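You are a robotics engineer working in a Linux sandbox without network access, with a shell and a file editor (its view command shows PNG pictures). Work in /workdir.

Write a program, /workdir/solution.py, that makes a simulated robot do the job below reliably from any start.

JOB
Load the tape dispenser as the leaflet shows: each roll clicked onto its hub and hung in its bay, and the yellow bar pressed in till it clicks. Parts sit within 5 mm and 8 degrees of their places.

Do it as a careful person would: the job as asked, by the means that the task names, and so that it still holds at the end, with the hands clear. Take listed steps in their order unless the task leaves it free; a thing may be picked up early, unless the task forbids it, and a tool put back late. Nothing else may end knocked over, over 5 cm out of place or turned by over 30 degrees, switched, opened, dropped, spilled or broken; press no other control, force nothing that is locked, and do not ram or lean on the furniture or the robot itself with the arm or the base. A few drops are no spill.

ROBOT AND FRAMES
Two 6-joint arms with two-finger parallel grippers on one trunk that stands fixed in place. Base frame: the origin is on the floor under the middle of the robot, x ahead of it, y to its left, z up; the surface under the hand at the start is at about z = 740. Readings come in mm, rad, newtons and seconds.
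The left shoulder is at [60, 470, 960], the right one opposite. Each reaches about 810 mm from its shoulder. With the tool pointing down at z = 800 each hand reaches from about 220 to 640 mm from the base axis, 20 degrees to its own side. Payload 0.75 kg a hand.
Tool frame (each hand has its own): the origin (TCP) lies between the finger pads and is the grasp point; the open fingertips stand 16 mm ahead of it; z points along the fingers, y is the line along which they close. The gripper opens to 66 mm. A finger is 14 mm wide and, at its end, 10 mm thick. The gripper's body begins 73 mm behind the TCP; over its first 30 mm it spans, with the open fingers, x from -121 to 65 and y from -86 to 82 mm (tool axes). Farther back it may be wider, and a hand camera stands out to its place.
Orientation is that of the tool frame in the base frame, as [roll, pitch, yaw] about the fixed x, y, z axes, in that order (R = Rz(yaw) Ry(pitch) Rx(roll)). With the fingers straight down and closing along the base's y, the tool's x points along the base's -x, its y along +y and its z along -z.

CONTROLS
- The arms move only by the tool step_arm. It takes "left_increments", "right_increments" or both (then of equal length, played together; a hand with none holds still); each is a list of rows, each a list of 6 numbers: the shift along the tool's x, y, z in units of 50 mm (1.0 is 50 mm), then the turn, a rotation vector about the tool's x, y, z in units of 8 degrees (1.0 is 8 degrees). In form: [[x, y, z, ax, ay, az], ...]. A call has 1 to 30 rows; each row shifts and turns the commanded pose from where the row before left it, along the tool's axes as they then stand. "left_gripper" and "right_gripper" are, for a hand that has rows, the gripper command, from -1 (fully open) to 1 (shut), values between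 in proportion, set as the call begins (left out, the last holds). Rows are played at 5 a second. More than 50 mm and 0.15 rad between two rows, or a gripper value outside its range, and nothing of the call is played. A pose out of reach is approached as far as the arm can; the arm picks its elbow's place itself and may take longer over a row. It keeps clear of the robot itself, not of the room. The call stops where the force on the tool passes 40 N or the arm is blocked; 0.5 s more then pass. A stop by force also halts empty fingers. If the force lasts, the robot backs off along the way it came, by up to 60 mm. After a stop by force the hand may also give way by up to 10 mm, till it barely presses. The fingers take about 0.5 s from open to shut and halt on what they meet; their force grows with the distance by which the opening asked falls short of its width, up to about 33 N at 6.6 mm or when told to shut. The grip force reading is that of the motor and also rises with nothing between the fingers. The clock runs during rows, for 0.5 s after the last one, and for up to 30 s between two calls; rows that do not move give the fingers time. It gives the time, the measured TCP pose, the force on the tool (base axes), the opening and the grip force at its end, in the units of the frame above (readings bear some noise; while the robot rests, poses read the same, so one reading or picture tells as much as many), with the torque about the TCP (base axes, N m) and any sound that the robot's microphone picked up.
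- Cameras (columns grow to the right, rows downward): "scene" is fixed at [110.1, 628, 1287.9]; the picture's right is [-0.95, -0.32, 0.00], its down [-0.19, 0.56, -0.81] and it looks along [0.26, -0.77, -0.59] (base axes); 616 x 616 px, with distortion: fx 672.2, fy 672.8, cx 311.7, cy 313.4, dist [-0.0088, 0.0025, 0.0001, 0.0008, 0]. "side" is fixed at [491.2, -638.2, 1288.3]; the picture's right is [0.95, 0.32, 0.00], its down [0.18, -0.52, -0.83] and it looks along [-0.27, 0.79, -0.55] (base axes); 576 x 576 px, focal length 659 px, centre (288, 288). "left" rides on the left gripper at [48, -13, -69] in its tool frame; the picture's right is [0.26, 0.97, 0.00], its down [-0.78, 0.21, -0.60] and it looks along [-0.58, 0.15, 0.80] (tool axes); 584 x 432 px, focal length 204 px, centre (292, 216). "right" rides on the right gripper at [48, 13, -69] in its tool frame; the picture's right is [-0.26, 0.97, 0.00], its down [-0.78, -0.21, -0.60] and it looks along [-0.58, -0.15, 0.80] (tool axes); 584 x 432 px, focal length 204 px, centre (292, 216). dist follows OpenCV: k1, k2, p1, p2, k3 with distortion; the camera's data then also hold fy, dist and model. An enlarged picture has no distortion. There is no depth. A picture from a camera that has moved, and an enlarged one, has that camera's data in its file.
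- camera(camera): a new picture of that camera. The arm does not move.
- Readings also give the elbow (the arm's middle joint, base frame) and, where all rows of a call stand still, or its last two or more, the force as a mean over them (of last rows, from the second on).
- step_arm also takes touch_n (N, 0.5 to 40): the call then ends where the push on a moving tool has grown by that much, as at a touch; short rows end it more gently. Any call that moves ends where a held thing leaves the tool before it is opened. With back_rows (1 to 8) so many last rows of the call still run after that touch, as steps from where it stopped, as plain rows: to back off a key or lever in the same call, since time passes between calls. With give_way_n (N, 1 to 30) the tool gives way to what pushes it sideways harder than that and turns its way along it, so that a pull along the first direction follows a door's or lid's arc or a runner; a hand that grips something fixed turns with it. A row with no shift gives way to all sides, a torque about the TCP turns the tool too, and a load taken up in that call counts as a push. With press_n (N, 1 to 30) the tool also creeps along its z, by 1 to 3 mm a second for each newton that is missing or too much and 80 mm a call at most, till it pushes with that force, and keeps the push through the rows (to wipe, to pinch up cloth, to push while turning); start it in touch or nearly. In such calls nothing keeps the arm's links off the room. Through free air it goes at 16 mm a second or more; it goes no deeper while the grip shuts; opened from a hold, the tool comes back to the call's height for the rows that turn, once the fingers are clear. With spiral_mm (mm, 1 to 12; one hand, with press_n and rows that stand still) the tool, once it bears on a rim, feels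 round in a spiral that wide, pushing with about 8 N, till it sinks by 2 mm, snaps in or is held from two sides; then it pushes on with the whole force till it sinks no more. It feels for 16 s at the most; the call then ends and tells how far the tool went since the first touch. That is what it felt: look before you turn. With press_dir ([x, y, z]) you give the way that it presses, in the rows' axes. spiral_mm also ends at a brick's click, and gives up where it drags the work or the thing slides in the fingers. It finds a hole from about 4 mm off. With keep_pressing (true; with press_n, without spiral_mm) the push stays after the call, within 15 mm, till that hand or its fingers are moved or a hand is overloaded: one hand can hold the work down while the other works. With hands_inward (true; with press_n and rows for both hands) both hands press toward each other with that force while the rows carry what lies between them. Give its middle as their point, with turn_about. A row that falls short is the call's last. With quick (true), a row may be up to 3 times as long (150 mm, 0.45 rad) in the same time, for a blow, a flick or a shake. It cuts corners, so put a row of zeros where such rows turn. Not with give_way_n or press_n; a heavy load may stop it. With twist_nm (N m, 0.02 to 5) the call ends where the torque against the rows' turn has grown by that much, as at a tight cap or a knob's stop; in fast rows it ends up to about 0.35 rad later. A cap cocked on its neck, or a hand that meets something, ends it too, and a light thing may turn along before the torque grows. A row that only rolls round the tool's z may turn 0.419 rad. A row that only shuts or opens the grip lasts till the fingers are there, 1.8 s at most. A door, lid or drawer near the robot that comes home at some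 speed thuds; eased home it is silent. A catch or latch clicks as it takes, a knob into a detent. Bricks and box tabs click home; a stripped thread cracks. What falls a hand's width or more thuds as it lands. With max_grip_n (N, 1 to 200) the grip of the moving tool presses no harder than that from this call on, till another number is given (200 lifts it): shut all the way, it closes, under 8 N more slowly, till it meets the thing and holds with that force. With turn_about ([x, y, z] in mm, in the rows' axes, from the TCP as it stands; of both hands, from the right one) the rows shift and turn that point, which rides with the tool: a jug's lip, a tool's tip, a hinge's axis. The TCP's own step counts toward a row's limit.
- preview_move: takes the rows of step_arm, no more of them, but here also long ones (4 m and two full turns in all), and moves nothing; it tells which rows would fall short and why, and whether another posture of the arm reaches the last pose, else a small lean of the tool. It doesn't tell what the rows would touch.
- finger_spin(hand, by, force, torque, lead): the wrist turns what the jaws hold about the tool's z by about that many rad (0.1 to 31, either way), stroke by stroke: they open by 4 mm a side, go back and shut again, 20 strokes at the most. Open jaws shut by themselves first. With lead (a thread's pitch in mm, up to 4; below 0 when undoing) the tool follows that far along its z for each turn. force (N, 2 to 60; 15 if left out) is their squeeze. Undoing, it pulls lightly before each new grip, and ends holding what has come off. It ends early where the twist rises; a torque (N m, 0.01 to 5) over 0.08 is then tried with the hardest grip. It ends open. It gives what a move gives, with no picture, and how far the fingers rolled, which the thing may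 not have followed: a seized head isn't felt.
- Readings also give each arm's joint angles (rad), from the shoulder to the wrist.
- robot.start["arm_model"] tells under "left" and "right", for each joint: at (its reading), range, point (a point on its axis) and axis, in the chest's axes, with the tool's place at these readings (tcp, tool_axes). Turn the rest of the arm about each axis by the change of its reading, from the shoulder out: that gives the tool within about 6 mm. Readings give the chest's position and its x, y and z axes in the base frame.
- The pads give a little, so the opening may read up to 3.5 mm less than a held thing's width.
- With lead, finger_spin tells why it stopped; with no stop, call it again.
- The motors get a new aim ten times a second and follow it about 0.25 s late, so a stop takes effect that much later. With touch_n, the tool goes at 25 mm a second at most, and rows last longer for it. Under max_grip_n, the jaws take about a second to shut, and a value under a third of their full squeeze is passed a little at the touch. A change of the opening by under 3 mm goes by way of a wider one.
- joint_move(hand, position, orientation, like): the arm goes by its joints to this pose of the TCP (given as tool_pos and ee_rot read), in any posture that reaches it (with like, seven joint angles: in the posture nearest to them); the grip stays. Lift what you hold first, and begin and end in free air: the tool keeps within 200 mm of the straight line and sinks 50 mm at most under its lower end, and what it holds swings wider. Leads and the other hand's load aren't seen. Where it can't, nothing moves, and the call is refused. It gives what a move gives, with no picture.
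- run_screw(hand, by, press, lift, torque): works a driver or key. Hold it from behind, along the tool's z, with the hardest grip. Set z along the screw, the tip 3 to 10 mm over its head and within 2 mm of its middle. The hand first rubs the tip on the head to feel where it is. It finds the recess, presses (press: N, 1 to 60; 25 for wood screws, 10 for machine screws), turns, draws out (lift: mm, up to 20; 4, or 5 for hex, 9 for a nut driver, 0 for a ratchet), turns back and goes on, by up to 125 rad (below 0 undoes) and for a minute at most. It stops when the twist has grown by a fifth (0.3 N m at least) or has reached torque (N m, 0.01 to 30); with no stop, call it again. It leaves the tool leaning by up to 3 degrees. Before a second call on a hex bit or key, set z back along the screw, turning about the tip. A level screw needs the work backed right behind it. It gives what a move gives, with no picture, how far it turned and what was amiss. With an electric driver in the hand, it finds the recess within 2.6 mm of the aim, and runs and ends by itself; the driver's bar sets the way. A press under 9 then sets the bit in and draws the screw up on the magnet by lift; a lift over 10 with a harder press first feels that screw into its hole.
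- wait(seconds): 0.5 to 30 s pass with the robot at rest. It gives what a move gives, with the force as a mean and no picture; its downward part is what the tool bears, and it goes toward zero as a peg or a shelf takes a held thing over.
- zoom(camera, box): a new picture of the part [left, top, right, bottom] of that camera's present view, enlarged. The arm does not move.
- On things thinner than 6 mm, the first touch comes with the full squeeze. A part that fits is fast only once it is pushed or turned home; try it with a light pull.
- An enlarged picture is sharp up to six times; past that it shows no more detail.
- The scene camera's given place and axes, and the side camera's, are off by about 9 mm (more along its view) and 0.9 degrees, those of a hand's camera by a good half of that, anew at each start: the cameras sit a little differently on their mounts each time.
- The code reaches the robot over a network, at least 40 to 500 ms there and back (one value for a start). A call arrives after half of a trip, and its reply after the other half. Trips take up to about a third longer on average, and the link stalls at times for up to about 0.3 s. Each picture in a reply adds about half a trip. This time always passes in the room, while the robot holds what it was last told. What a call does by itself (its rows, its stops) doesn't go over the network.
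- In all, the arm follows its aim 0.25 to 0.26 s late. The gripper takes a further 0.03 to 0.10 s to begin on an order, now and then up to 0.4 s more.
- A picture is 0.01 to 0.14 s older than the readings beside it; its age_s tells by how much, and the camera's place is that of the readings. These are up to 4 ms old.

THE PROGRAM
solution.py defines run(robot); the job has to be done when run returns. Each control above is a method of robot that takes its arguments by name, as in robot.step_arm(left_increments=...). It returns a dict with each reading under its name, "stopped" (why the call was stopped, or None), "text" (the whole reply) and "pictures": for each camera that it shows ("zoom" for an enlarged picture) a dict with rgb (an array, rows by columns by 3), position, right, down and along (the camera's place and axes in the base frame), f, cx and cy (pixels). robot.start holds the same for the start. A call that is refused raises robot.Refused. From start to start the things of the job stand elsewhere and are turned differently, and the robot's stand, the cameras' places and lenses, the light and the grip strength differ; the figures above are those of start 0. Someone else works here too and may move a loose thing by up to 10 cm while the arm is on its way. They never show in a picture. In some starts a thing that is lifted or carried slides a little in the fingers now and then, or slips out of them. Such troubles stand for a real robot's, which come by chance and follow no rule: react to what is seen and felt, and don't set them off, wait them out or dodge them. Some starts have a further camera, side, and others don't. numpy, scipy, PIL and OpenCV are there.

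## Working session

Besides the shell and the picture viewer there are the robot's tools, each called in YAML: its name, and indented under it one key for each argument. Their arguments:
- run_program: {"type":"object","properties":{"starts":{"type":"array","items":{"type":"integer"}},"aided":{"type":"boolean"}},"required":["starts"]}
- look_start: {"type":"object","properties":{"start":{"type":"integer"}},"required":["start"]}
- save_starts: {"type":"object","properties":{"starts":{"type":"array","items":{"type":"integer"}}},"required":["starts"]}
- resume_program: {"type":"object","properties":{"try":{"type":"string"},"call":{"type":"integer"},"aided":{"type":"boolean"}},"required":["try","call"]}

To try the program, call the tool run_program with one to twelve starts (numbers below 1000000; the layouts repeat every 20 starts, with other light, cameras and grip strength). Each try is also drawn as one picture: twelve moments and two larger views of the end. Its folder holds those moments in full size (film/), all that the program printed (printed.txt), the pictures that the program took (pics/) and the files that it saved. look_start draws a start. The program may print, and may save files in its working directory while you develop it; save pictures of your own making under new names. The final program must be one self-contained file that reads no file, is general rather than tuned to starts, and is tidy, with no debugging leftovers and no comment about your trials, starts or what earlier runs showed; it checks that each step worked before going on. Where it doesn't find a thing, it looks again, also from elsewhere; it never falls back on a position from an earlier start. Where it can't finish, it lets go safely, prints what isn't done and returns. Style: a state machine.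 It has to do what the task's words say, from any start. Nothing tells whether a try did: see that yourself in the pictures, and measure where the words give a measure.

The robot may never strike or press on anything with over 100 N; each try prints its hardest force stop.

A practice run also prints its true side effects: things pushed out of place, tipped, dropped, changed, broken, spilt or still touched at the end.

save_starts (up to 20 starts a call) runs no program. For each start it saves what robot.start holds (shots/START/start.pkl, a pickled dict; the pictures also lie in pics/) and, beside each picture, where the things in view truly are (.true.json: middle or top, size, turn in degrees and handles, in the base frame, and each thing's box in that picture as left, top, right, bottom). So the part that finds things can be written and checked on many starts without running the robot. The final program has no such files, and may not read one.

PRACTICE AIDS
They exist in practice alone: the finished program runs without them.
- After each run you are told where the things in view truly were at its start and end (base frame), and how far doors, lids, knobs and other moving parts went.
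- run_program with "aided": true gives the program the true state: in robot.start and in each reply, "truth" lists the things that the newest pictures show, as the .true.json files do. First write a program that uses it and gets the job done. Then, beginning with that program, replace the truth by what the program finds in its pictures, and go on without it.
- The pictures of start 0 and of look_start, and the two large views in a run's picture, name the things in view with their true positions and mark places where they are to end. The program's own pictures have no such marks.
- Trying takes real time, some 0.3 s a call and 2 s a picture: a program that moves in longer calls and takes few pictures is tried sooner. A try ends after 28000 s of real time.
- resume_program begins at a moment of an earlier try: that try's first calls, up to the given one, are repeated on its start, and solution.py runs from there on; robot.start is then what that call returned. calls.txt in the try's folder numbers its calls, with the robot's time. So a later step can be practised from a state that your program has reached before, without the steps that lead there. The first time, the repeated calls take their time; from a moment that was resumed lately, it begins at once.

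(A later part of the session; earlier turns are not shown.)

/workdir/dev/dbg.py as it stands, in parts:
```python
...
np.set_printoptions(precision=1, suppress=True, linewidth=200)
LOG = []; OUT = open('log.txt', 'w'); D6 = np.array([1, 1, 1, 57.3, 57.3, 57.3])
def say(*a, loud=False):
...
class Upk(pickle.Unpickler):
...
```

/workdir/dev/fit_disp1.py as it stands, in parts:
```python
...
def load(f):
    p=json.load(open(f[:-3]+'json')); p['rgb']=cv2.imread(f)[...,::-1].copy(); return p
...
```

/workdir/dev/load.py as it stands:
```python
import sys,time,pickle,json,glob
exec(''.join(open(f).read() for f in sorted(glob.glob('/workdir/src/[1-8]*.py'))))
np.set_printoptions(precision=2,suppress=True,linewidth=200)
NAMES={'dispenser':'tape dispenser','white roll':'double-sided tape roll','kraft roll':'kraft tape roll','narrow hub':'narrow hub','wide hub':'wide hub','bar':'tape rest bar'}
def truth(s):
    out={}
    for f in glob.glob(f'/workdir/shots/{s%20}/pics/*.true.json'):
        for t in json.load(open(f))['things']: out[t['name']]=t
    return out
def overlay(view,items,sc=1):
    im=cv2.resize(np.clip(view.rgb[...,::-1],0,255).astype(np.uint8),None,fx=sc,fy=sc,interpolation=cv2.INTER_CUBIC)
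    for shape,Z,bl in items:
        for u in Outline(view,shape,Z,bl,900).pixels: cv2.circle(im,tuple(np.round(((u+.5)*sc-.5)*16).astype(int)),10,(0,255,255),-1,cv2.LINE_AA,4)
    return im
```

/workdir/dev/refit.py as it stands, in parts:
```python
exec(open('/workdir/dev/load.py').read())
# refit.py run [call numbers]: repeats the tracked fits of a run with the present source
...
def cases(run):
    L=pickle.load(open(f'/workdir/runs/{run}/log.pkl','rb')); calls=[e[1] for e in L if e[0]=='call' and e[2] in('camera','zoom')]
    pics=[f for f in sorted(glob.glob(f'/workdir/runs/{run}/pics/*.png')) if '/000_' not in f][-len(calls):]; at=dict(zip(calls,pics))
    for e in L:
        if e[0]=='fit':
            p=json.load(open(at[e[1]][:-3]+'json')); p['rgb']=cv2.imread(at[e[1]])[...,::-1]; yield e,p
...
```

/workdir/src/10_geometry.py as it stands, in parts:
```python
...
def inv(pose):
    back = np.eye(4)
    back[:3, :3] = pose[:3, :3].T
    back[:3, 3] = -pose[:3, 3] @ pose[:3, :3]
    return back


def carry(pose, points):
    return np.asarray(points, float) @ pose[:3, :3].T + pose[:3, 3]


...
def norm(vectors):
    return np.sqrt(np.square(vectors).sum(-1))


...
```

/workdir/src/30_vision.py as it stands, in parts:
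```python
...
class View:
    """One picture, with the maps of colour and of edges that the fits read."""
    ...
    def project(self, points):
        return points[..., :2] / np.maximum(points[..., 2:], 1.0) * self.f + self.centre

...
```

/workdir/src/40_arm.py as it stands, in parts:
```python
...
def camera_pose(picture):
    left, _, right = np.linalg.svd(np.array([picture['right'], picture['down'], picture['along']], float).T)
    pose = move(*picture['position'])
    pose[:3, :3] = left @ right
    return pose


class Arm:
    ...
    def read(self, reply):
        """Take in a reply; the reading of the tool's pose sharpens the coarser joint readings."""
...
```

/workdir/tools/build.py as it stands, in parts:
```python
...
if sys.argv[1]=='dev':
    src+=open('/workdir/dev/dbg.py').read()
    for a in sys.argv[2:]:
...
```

```bash
cd /workdir; grep -v "stops so far" runs/018_start1/log.txt | sed -E 's/ +/ /g; s/ sd \[.*//' | grep -vE " is (disp|bar|kraft|wide)" | awk '$1>=92 && $1<=147' | cut -c1-170 | head -90; grep -h "False" runs/01[78]*/log.txt | sed -E 's/ +/ /g; s/ sd \[.*//' | grep track | grep -v "kraft roll False e0.4" | head -30
```

```text
92 track l white roll True e0.83 c0.64 sh0.87 su2 [ 1.4 1.1 1.2 -0.2 -0.2 -0.1]
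93 step l [ 0.4 0.3 -14.2] miss [ 0.2 -0.3 -0.5 0. 0.3 -0.1] F [ 0.7 -1.2 2.6] 28.8
94 step l [ 0.2 0.6 -13.7] miss [ 0.2 -0.1 0.3 0. -0.2 -0.2] F [ 1.4 -0.7 2. ] 28.8
95 step l [ 0.2 0.4 -14.4] miss [-0.5 -0.3 0.4 0.2 -0.1 -0.1] F [ 1.2 -0.7 2.8] 28.8
96 track l white roll True e0.84 c0.57 sh0.78 su1 [-0.5 -0.2 -0.5 -0. 0.1 -0.1]
97 step l [ 0. 0. -13.4] miss [ 0.1 0.3 -0. 0.2 -0.1 -0.1] F [ 1.2 -1. 2.2] 28.8
98 step l [ -0.1 -0.3 -13.4] miss [-1.8 1.1 -1.9 0.2 0.6 0.3] F [-1.9 -0.6 1.7] 28.8
99 step l [ 1.8 -1.1 1.9] miss [-1.3 0.6 -1.9 0.1 0.5 0.1] F [-2.7 1.4 -2.2] 28.8
100 step l [ 1.3 -0.6 1.9] miss [ 0. -0.3 -1.5 -0.1 0.1 0. ] F [ 2.4 -1.5 -3.5] 28.8
101 grip l 0 -> 10.5
102 step l [ 0. 0. 17.6] miss [ 0.3 -0.1 -1.9 0. 0. -0. ] F [-0.4 1.2 -4.4] 10.5
103 step l [-0.3 0.1 19.5] miss [ 0.1 0. -0.6 0.1 0.2 -0.1] F [-0.7 0.4 -4.2] 10.5
104 step l [-0.1 -0. 18.2] miss [ 0.1 0.1 0.8 0.1 0.2 -0.1] F [-0.1 -1. -4.6] 10.5
105 step l [-0.1 -0.1 16.9] miss [-0.1 0.3 0.4 -0.1 -0.1 -0.1] F [ 0.9 -0.9 -3.4] 10.5
105 cpu 9 
105 is white roll left [473.6 298.8 821.7] [ -0. 0.1 -170.5] truth ([480.0, 293.0, 824.0], -97.0, 0)
105 is narrow hub None [560. 304.3 793.1] [-0. 0. -0.] truth ([574.0, 300.0, 799.0], -89.0, 22)
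105 STATE set_roll
106 track l white roll True e0.78 c0.70 sh0.54 su3 [ 0.3 3.9 1.7 0.1 -0.1 0. ]
106 plan 0.99 l [-2.26]
109 travel l 3 calls [-0.41, 0.62, 1.21, 0.03, 1.29, 0.32] miss [ 1.8 4.5 4.1 3.5 -1.2 4. ] tool [531.5 273.3 890.6]
110 fit e0.50 c0.71 sh0.40
110 track l narrow hub True e0.71 c0.86 sh0.37 su8 [-3.1 -1.2 8.4 -0.4 22. -0. ]
110 track l white roll True e0.78 c0.68 sh0.54 su1 [ 0.1 -0.3 0. -0. 0. -0. ]
111 step l [ 7.3 -1. -4.7] miss [-0.4 -0.7 -1.6 -0. 0. 0.1] F [-10.7 4.9 -1. ] 10.5
112 step l [ 7.7 -0.3 -3.1] miss [-0.4 -0.3 -0.1 0.1 -0.2 -0. ] F [-12.2 3.7 -1.3] 10.5
112 step l [ 7.7 -0.7 -4.5] miss [-7.7 0.7 4.5 0.3 -7.5 -0.1] F [-12.2 3.7 -1.3] 10.5
112 SETBACK set_roll out of reach of the left arm
112 cpu 6 
112 is white roll left [568.6 304.3 858.3] [ -11.2 -9.2 -128.9] truth ([573.0, 301.0, 859.0], -56.0, 14)
112 is narrow hub None [567.6 303.4 799.1] [-0.4 22. -0.1] truth ([574.0, 300.0, 799.0], -89.0, 22)
112 STATE recover
113 grip r 66.0 -> 66.0
114 step l [0. 0. 9.5] miss [ 1.5 -0.7 2.8 -0.2 -0.3 -0.2] F [-0.9 1. -3. ] 10.5
114 cpu 0 
114 is white roll left [570.5 303.4 870.7] [ -10.8 -9.2 -129.1] truth ([576.0, 301.0, 872.0], -57.0, 14)
114 is narrow hub None [567.6 303.4 799.1] [-0.4 22. -0.1] truth ([574.0, 300.0, 799.0], -89.0, 22)
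114 STATE survey
116 travel l 2 calls [-0.24, -0.23, 1.76, -0.0, 1.62, -0.24] miss [ 0.6 -13.8 -3.3 -0.2 2.7 1.1] tool [ 332.4 402.7 1082.3]
118 travel r 2 calls [0.98, 0.42, 1.09, -0.03, 1.15, 0.98] miss [ 5.8 4.1 1.6 -5.4 2.4 -2.3] tool [ 378.8 -1.5 1048.2]
120 track r dispenser True e0.72 c0.77 sh0.93 su6 [-0.8 1.9 -0. -0.4 -0. -0. ]
121 track r narrow hub True e0.71 c0.86 sh1.00 su5 [-2.2 -2.3 2.1 0.5 -0.8 0. ]
122 track r wide hub True e0.73 c0.92 sh1.00 su1 [-0.3 -0.4 1.2 -0.1 -0.2 -0.1]
123 track r kraft roll True e0.79 c0.52 sh1.00 su3 [ 0.7 0. -1.8 0.1 -0.2 -0. ]
124 track r bar True e0.82 c0.33 sh0.80 su5 [ 0.9 -0.9 0.2 0.2 -0.2 0. ]
124 cpu 8 
124 is white roll left [ 330.5 445.6 1065. ] [ -1.3 -1.2 -87.8] truth ([335.0, 444.0, 1066.0], -14.0, 2)
124 is narrow hub None [567.9 302.9 799.4] [ 0. 21.5 -0. ] truth ([574.0, 300.0, 799.0], -89.0, 22)
124 STATE set_roll
126 travel r 2 calls [0.24, -0.23, 1.76, 0.0, 1.62, 0.24] miss [-2.3 -4.8 -1.6 2.6 -3.9 -1.3] tool [ 340.6 -400.4 1085.8]
127 track l white roll True e0.73 c0.68 sh0.54 su1 [ 0. -0.2 -0. -0. 0.1 -0. ]
127 plan 0.52 l [-3.41]
129 travel l 2 calls [-0.29, 0.94, 0.6, -0.09, 1.94, 1.56] miss [-1.4 10.1 -9.5 -2.9 5.6 -3.3] tool [540.4 313.4 911. ]
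130 track l narrow hub True e0.73 c0.87 sh0.50 su2 [ 1. -0.2 0.5 -0.2 0.3 -0. ]
130 track l white roll True e0.72 c0.70 sh0.55 su11 [-0.1 -0.4 -0.2 -0.2 -0.3 -0. ]
131 step l [ 0.6 0.6 -14.8] miss [ 1.3 0.9 -1.9 0.2 -0.1 0.1] F [ 6.5 -3.3 0.9] 10.5
132 step l [ -0.6 -0.3 -12.9] miss [-1.8 0.5 -7.3 0.2 0.6 -0.1] F [10.8 -3.9 0.2] 10.5
133 track l narrow hub True e0.74 c0.79 sh0.28 su8 [-1. 0.3 0.2 0.2 0.8 0. ]
133 track l white roll True e0.72 c0.71 sh0.54 su7 [-0.1 -0.3 -0.2 -0.2 -0.3 -0. ]
134 step l [ 1.8 -0.6 -13.1] miss [-0.6 -0.8 1. -0.2 0. 0.1] F [ 2.2 -1.5 1.3] 10.5
135 step l [ 0.6 0.8 -6. ] miss [-0.4 -0.7 -1.3 -0.1 -0.1 0.2] F [ 2.5 -0.6 1.2] 10.5
136 step l [ 0.4 0.7 -2.8] miss [ 0.2 0.3 -0.8 -0. -0.1 -0.1] F [-11. 3.2 1. ] 10.5
137 step l [-0.2 -0.3 -3.3] miss [-1.6 0.7 -3.3 0.3 0.6 0.1] F [-11.7 4.1 -0.5] 10.5
138 step l [ 1.6 -0.7 -0.8] miss [-1. -0.7 -1.6 -0.1 0.3 0.2] F [ 1.7 -0.2 0.5] 10.5
139 track l narrow hub True e0.71 c0.54 sh0.19 su17 [-1.8 0.5 1.1 0.7 -1. 0.2]
140 grip l 23.5 -> 23.3
141 step l [ 0. 0. 17.2] miss [-0.7 0.5 -4.6 0.3 0.6 0. ] F [-1.6 1.5 -2.8] 23.3
142 step l [ 0.7 -0.5 21.8] miss [-1. 0.1 -4.3 0.1 0.7 -0. ] F [-0.7 -0.8 -2.5] 23.3
143 step l [ 1. -0.1 21.5] miss [-0.1 0.2 -0.6 -0. 0. 0.1] F [ 1.2 0.3 -2.4] 23.3
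144 step l [ 0.1 -0.2 17.8] miss [-0.5 1. -6.2 0.3 0.5 -0.1] F [-4.1 0. -1.4] 23.3
145 fit e0.41 c0.63 sh0.52
145 track l narrow hub True e0.62 c0.70 sh0.50 su7 [ 1.6 -5.1 -2.2 -8.5 -19.3 0.1]
145 fit e0.51 c0.51 sh0.69
145 track l white roll True e0.84 c0.57 sh0.62 su7 [ -1.5 -0.3 -10.8 -0.2 -20.9 -0.3]
145 cpu 13 
145 is white roll None [559. 302.6 795.1] [ 0.2 0.1 -0.1] truth ([564.0, 300.0, 796.0], -121.0, 0)
145 is narrow hub None [558.5 301.7 799.1] [-7.8 1.5 -0.1] truth ([564.0, 300.0, 793.0], -87.0, 0)
145 STATE press_roll
145 plan 1.00 l3 [-0.0, -3.46]
146 grip l 66.0 -> 65.5
137 track r white reel False e0.41 c0.50 sh0.94 su-1 [-6.1 7.3 -9.3 -5. 0.2 -0.1]
23 track r dispenser False e0.73 c-0.01 sh0.91 su-1 [-15.8 4.4 8. 0.2 0.5 2.3]
24 track r white roll False e0.78 c0.00 sh0.58 su-1 [-2.1 13.7 8.2 0.8 -0.2 0.3]
25 track r kraft roll False e0.85 c0.00 sh1.00 su-1 [12.3 10. 6.1 1.1 -1.2 0.4]
39 track r narrow hub False e0.40 c0.10 sh0.81 su-1 [ 2.1 19.7 7.2 -4.2 2.1 1.1]
54 track r dispenser False e0.71 c0.00 sh0.91 su-1 [-18.5 7.4 7.7 -0.3 0.4 2.4]
55 track r white roll False e0.56 c0.00 sh1.00 su-1 [ 5.4 20.9 4.2 21.6 -13. -0.1]
56 track r wide hub False e0.66 c0.08 sh1.00 su-1 [13.8 20.9 8.7 0.7 -0.5 1.6]
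57 track r kraft roll False e0.78 c0.00 sh1.00 su-1 [16.8 13.1 5.6 1.2 -1. 1.1]
58 track r bar False e0.85 c0.00 sh1.00 su-1 [ 19.1 -9.3 12.3 -12.5 4.2 -0.5]
69 track l white roll False e0.24 c0.32 sh0.46 su-1 [35.6 -1.7 8.4 16.2 6.4 -0. ]
82 track r white roll False e0.26 c0.18 sh0.87 su-1 [ 28.3 -11.4 6.6 6.1 22.1 -0. ]
60 track l bar False e0.81 c0.11 sh1.00 su-1 [-0.2 -0.6 0.7 -0.4 -1. 0.1]
239 track r kraft roll False e0.50 c0.54 sh0.57 su-1 [ 0.9 -3.5 2.9 -3.1 -1.5 0. ]
247 track l white reel False e0.63 c0.24 sh0.82 su-1 [-0.3 0.4 0.1 0. 0.4 0. ]
72 track r dispenser False e0.34 c0.34 sh0.99 su-1 [ -2.5 -20.2 -1.9 -3.6 -0.3 0.2]
243 track r white reel False e0.80 c0.02 sh0.82 su-1 [ 0.1 -0. 0.2 -0.1 -0.1 -0. ]
288 track r kraft roll False e0.35 c0.55 sh0.63 su-1 [ 0.9 -4.1 -0.4 -7.9 -3. 0. ]
305 track r kraft roll False e0.35 c0.55 sh0.63 su-1 [ 0.9 -4.1 -0.4 -7.8 -3. -0. ]
322 track r kraft roll False e0.36 c0.54 sh0.63 su-1 [ 0.8 -4. -0.7 -6.4 -2.7 -0. ]
339 track r kraft roll False e0.35 c0.55 sh0.63 su-1 [ 0.8 -4. -0.5 -7.2 -2.9 -0. ]
356 track r kraft roll False e0.35 c0.56 sh0.63 su-1 [ 0.9 -4.1 -0.5 -7.8 -3.2 0. ]
373 track r kraft roll False e0.35 c0.56 sh0.63 su-1 [ 0.9 -4.1 -0.5 -7.7 -3.1 0. ]
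390 track r kraft roll False e0.33 c0.59 sh0.64 su-1 [ 1. -4.2 0. -10.3 -3.8 -0. ]
407 track r kraft roll False e0.36 c0.54 sh0.63 su-1 [ 0.9 -4. -0.7 -6.7 -3. -0. ]
424 track r kraft roll False e0.36 c0.54 sh0.63 su-1 [ 0.9 -4. -0.7 -6.7 -2.9 -0. ]
441 track r kraft roll False e0.36 c0.54 sh0.63 su-1 [ 0.9 -4. -0.8 -6.6 -2.9 0. ]
458 track r kraft roll False e0.36 c0.54 sh0.63 su-1 [ 0.9 -4. -0.8 -6.6 -3. -0. ]
475 track r kraft roll False e0.36 c0.54 sh0.63 su-1 [ 0.9 -4. -0.8 -6.6 -3. -0. ]
492 track r kraft roll False e0.36 c0.54 sh0.63 su-1 [ 0.9 -4. -0.8 -6.5 -2.9 -0. ]
```

```bash
cd /workdir; cat > /tmp/t.py <<'E'
__name__='x'
exec(open('/workdir/dev/refit.py').read())
ims=[]
for run,calls in (('018_start6',(257,261,123,127)),('018_start1',(92,96)),('018_start4',range(0,60))):
  for e,p in cases(run):
    if e[1] in calls and 'roll' in e[3] and e[7]:
        v=View(p,e[12]); t=TH[e[3]]; w=t.shape.corners[:,2].max()
        rs=np.arange(35,54,.1); an=np.arange(0,6.28,.01)
        P=np.dstack([np.outer(rs,np.cos(an)),np.outer(rs,np.sin(an)),np.full((len(rs),len(an)),w)])
        px=v.project(carry(e[6],P)).astype(np.float32); im=cv2.remap(v.rgb,px,None,cv2.INTER_LINEAR)
        prof=np.median(im,1); g=norm(np.gradient(prof,axis=0))
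        pk=[(round(rs[i],1),round(float(g[i]),1)) for i in range(1,len(rs)-1) if g[i]>g[i-1] and g[i]>=g[i+1] and g[i]>1]
        print(run,e[1],e[3],round(norm(e[6][:3,3])),pk)
        ims.append(np.clip(im[...,::-1],0,255).astype(np.uint8))
cv2.imwrite('/tmp/a.png',np.vstack([np.hstack(ims[i:i+2]) for i in range(0,min(len(ims)-1,8),2)]))
E
python /tmp/t.py
python - <<'E'
import re,glob,numpy as np
F=[]
for f in glob.glob('/workdir/runs/018_start[457]/log.txt'):
    for l in open(f):
        m=re.search(r'step (\w) \[(.*?)\] miss \[(.*?)\] F \[(.*?)\]',l)
        if m: F.append([float(x) for k in (2,3,4) for x in m.group(k).split()])
F=np.array(F); print(len(F))
for name,s in (('down',F[:,2]<-2),('up',F[:,2]>2)):
    print(name,'Fz',np.percentile(F[s,11],[0,1,10,50,90,97,99,100]),'missz',np.percentile(F[s,5],[0,1,10,50,90,99,100]))
print(F[(F[:,11]>5)].round(1)[:,[2,3,4,5,9,10,11]])
E
```

```text
018_start6 123 white roll 185 [(np.float64(35.5), 3.4), (np.float64(36.1), 4.9), (np.float64(36.5), 6.9), (np.float64(37.0), 7.9), (np.float64(37.3), 14.7), (np.float64(38.0), 13.9), (np.float64(39.7), 14.5), (np.float64(48.8), 34.7)]
018_start6 127 white roll 147 [(np.float64(37.8), 40.6), (np.float64(39.8), 18.1), (np.float64(48.8), 43.1)]
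018_start6 257 kraft roll 189 [(np.float64(35.2), 6.5), (np.float64(35.6), 6.9), (np.float64(36.4), 4.0), (np.float64(36.8), 4.5), (np.float64(37.1), 4.4), (np.float64(37.9), 8.7), (np.float64(38.1), 8.6), (np.float64(39.9), 11.1), (np.float64(50.8), 9.8)]
018_start6 261 kraft roll 148 [(np.float64(36.9), 15.6), (np.float64(37.9), 22.6), (np.float64(39.9), 11.9), (np.float64(50.9), 10.7)]
018_start1 92 white roll 172 [(np.float64(35.2), 1.2), (np.float64(35.9), 1.6), (np.float64(36.3), 1.7), (np.float64(36.9), 4.6), (np.float64(37.2), 3.0), (np.float64(37.8), 25.4), (np.float64(38.3), 2.2), (np.float64(39.8), 21.0), (np.float64(48.9), 36.8), (np.float64(50.1), 1.1)]
018_start1 96 white roll 135 [(np.float64(35.9), 1.3), (np.float64(36.4), 2.5), (np.float64(36.9), 1.8), (np.float64(37.8), 21.5), (np.float64(39.9), 20.4), (np.float64(48.8), 39.2)]
018_start4 18 white roll 426 [(np.float64(36.9), 4.9), (np.float64(37.8), 15.2), (np.float64(39.7), 6.9), (np.float64(49.1), 17.3), (np.float64(50.7), 1.1)]
018_start4 20 kraft roll 467 [(np.float64(37.8), 20.3), (np.float64(39.8), 9.2), (np.float64(51.1), 10.8), (np.float64(52.2), 1.9), (np.float64(52.8), 2.8), (np.float64(53.1), 1.8), (np.float64(53.4), 1.8), (np.float64(53.6), 1.2)]
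528
down Fz [-2.5   -1.81   0.2    1.8    2.7    3.3    4.135 10.   ] missz [-7.3   -4.285 -1.8   -0.1    1.6    4.4    7.9  ]
up Fz [-5.7   -5.7   -4.83  -3.8   -2.9   -2.124 -1.077 -1.   ] missz [-23.9   -10.507  -3.73   -0.35    1.6     3.884   5.1  ]
[[-4.2  1.3 -0.4  4.1 -4.3  4.1  5.9]
 [-8.1  2.  -1.9  7.9 -1.9  2.9 10. ]]
```

View /tmp/a.png

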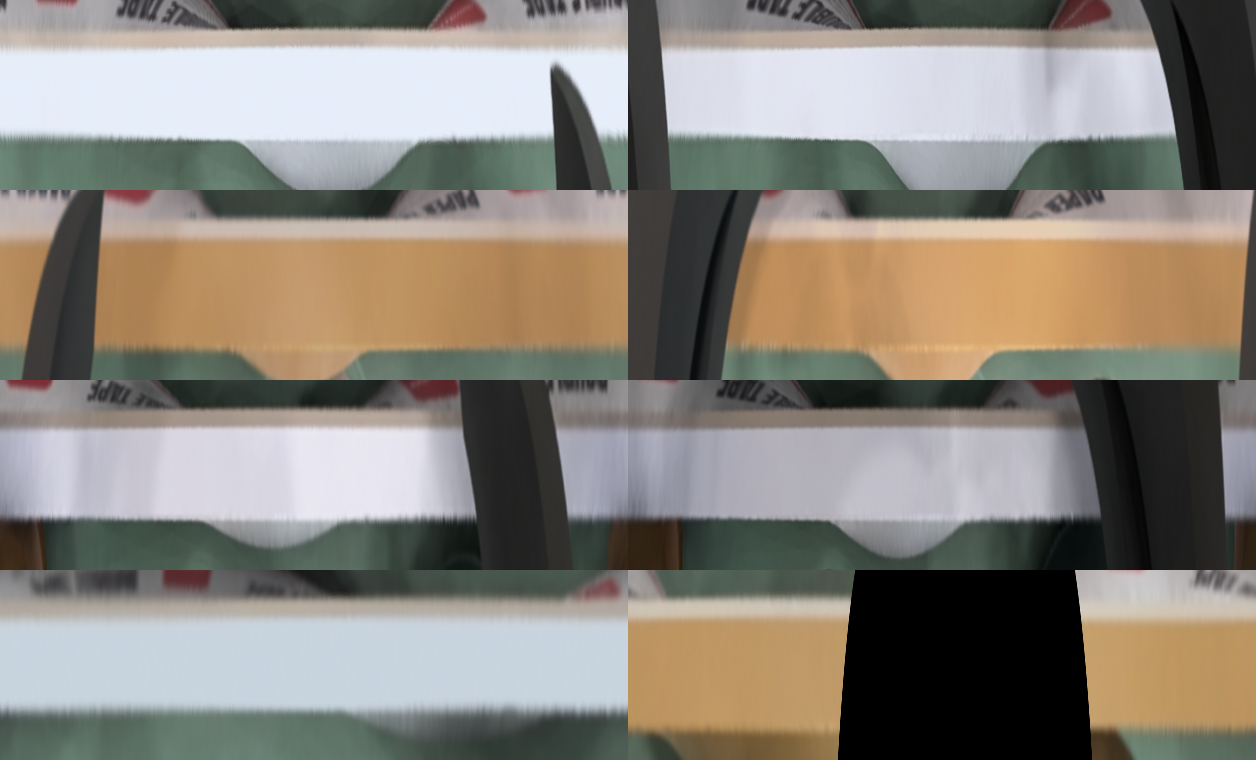

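```bash
cd /workdir; f(){ grep -v "stops so far" runs/$1/log.txt | sed -E 's/ +/ /g; s/ sd \[.*//' | grep -vE " is " | awk -v a=$2 -v b=$3 '$1>=a && $1<=b' | cut -c1-170 | head -40; echo; }; f 018_start1 404 413; grep SETBACK runs/018_start[145]/log.txt | cut -c1-150; n=$(grep "out of reach" runs/018_start4/log.txt | cut -d' ' -f1); f 018_start4 $((n-8)) $n;  n=$(grep "cannot reach" runs/018_start5/log.txt | cut -d' ' -f1); f 018_start5 $((n-3)) $((n+1))
cat > /tmp/t.py <<'E'
exec(open('/workdir/dev/load.py').read()); exec(open('/workdir/dev/dbg.py').read().replace("open('log.txt', 'w')","None"))
D=[];P=[]
for f in glob.glob('/workdir/runs/018_start[457]/ck/*.pkl'):
    n,j=Upk(io.BytesIO(zlib.decompress(open(f,'rb').read()))).load()
    D+=[a.droop for a in j.arms]; P+=[a.play for a in j.arms]
print(np.percentile(D,[0,5,50,95,100],axis=0)*1e3); print(np.percentile(P,[0,5,50,95,100],axis=0)*1e3)
E
python /tmp/t.py
```

```text
404 step r [ 1.3 -0.8 -13.5] miss [-1. -0.8 -3.1 0. 0.3 -0.2] F [0.9 0.3 3.1] 30.3
405 step r [ 2.3 -0. -10.4] miss [-0.1 -0.5 -1.8 -0. 0.4 -0. ] F [-1. -0.2 2. ] 30.3
406 step r [ 1.5 -0.3 -11.6] miss [ 0.7 0.4 0.1 -0.1 -0.2 -0. ] F [1.2 1.2 2.5] 30.3
407 track r kraft reel True e0.66 c0.58 sh0.92 su5 [ 0.1 0.3 0.8 0.4 -0.3 -0.1]
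408 step r [ -0.4 -0.3 -12.7] miss [-0.5 -0.5 -1. -0.2 0.2 -0.1] F [2.1 2.6 3.6] 30.3
409 step r [ 0.1 0.3 -11.7] miss [ 0.1 0.1 -0. -0.4 0.2 -0. ] F [1.2 1.7 1.8] 30.3
410 grip r 0 -> 10.6
411 step r [ 0. -0. 17.1] miss [ -1.1 -1.9 -16.2 -0.9 0.6 0.2] F [ 3.8 2.8 -6.4] 10.6
411 cpu 4 
411 STATE recover
412 grip l 66.0 -> 65.5
412 cpu 0 
412 STATE survey

runs/018_start1/log.txt:69 SETBACK pick_roll the white roll is not where it was
runs/018_start1/log.txt:112 SETBACK set_roll out of reach of the left arm
runs/018_start1/log.txt:164 SETBACK pick_roll the left arm cannot reach that far
runs/018_start1/log.txt:180 SETBACK pick_roll the left arm cannot reach that far
runs/018_start1/log.txt:411 SETBACK lift_reel something is in the way of the right hand
runs/018_start4/log.txt:60 SETBACK set_bar the bar is not where it was
runs/018_start4/log.txt:239 SETBACK set_roll the kraft roll is not where it was
runs/018_start4/log.txt:277 SETBACK set_roll out of reach of the right arm
runs/018_start5/log.txt:347 SETBACK lift_reel the left arm cannot reach that far
269 step r [ 0.5 0.4 -1.4] miss [-1.2 -0.1 -0.9 -0.2 0.3 0.1] F [-9.2 -9.9 0.1] 12.0
270 step r [ 1.2 0.1 -3.4] miss [ 0. -0.4 0.9 -0.1 -0.1 0.1] F [6.6 7.2 0.6] 12.0
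271 step r [-0. 0.4 -5.2] miss [ 0.2 -0.3 1.6 -0.1 -0.1 0. ] F [1.9 2.3 1.5] 12.0
272 step r [-0.2 0.3 -5.9] miss [-0.2 -0.4 0.1 -0.2 -0. -0. ] F [2.5 2.4 1.5] 12.0
273 step r [ 0.2 0.4 -4.5] miss [ 0. 0.5 2.1 0.1 -0.1 -0. ] F [ 0.3 0.1 -0.2] 12.0
274 grip r 25.0 -> 25.6
275 step r [ 0. -0. 16.2] miss [-1.1 -0.5 -4.4 -0.5 0.5 0.1] F [-2.1 -2.7 -2. ] 25.6
276 step r [ 1.1 0.5 20.6] miss [-1.1 -1.1 -3.8 -0.4 0.4 -0. ] F [-0.8 -1.1 -3. ] 25.6
277 step r [ 1.1 1.1 20. ] miss [-0.6 -1. -7.6 -0.5 0.3 0. ] F [-3.6 -3.9 -1. ] 25.6
277 step r [ 0.6 1. 23.9] miss [ -0.6 -1. -23.9 -0.5 0.3 0. ] F [-3.6 -3.9 -1. ] 25.6
277 SETBACK set_roll out of reach of the right arm
277 cpu 6 
277 STATE recover

346 travel l 4 calls [-0.51, 0.73, 1.77, -2.05, 1.33, 0.24] miss [ 2.4 -1.7 -0.2 6.8 -5.6 1.5] tool [418.5 57.1 907.9]
347 track l kraft reel True e0.72 c0.57 sh0.41 su21 [-8.9 -0.5 -0.7 0.8 -0.3 -0.1]
347 SETBACK lift_reel the left arm cannot reach that far
347 cpu 3 
347 STATE recover
348 grip l 30.0 -> 29.6

[[ -2.5 -30.9 -23.4  -2.8  -8.3  -7.1]
 [ -1.4 -25.8 -15.   -1.7  -5.7  -3.3]
 [ -0.2 -17.3  -8.7   0.   -2.3  -0.1]
 [  1.1 -12.7  -6.    3.1   0.4   2.3]
 [  2.5  -8.9  -2.8   6.    2.4   3. ]]
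[[ 2.2  7.   3.7  1.5  0.8  1.8]
 [ 3.   7.   4.1  1.6  0.9  2. ]
 [ 4.2  7.8  6.   2.5  1.6  3.2]
 [ 5.8 15.3 10.2  3.   2.8  4. ]
 [ 6.6 19.5 11.6  3.6  3.   4. ]]
```

```bash
cd /workdir; cat > /tmp/t.py <<'E'
exec(open('/workdir/dev/load.py').read())
ims=[]
for s in (0,6,4,15):
    d=pickle.load(open(f'/workdir/shots/{s}/start.pkl','rb')); p=d['pictures']['scene']; C=camera_pose(p); t=truth(s); hx,hy=t['narrow hub']['centre'][:2]
    x,y=np.meshgrid(np.arange(150,760,1.5),np.arange(600,-450,-1.5)); P=carry(inv(C),np.dstack([x,y,np.full(x.shape,740.)]))
    px=(P[...,:2]/P[...,2:]*p['f']+[p['cx'],p['cy']]).astype(np.float32); im=cv2.remap(np.ascontiguousarray(p['rgb'][...,::-1]),px,None,cv2.INTER_LINEAR)
    for off in (-240,-200,59): cv2.line(im,(int((hx+off-150)/1.5),0),(int((hx+off-150)/1.5),700),(0,0,255),1)
    ims.append(im)
cv2.imwrite('/tmp/a.png',np.hstack(ims))
E
python /tmp/t.py
```

```text
(no output)
```

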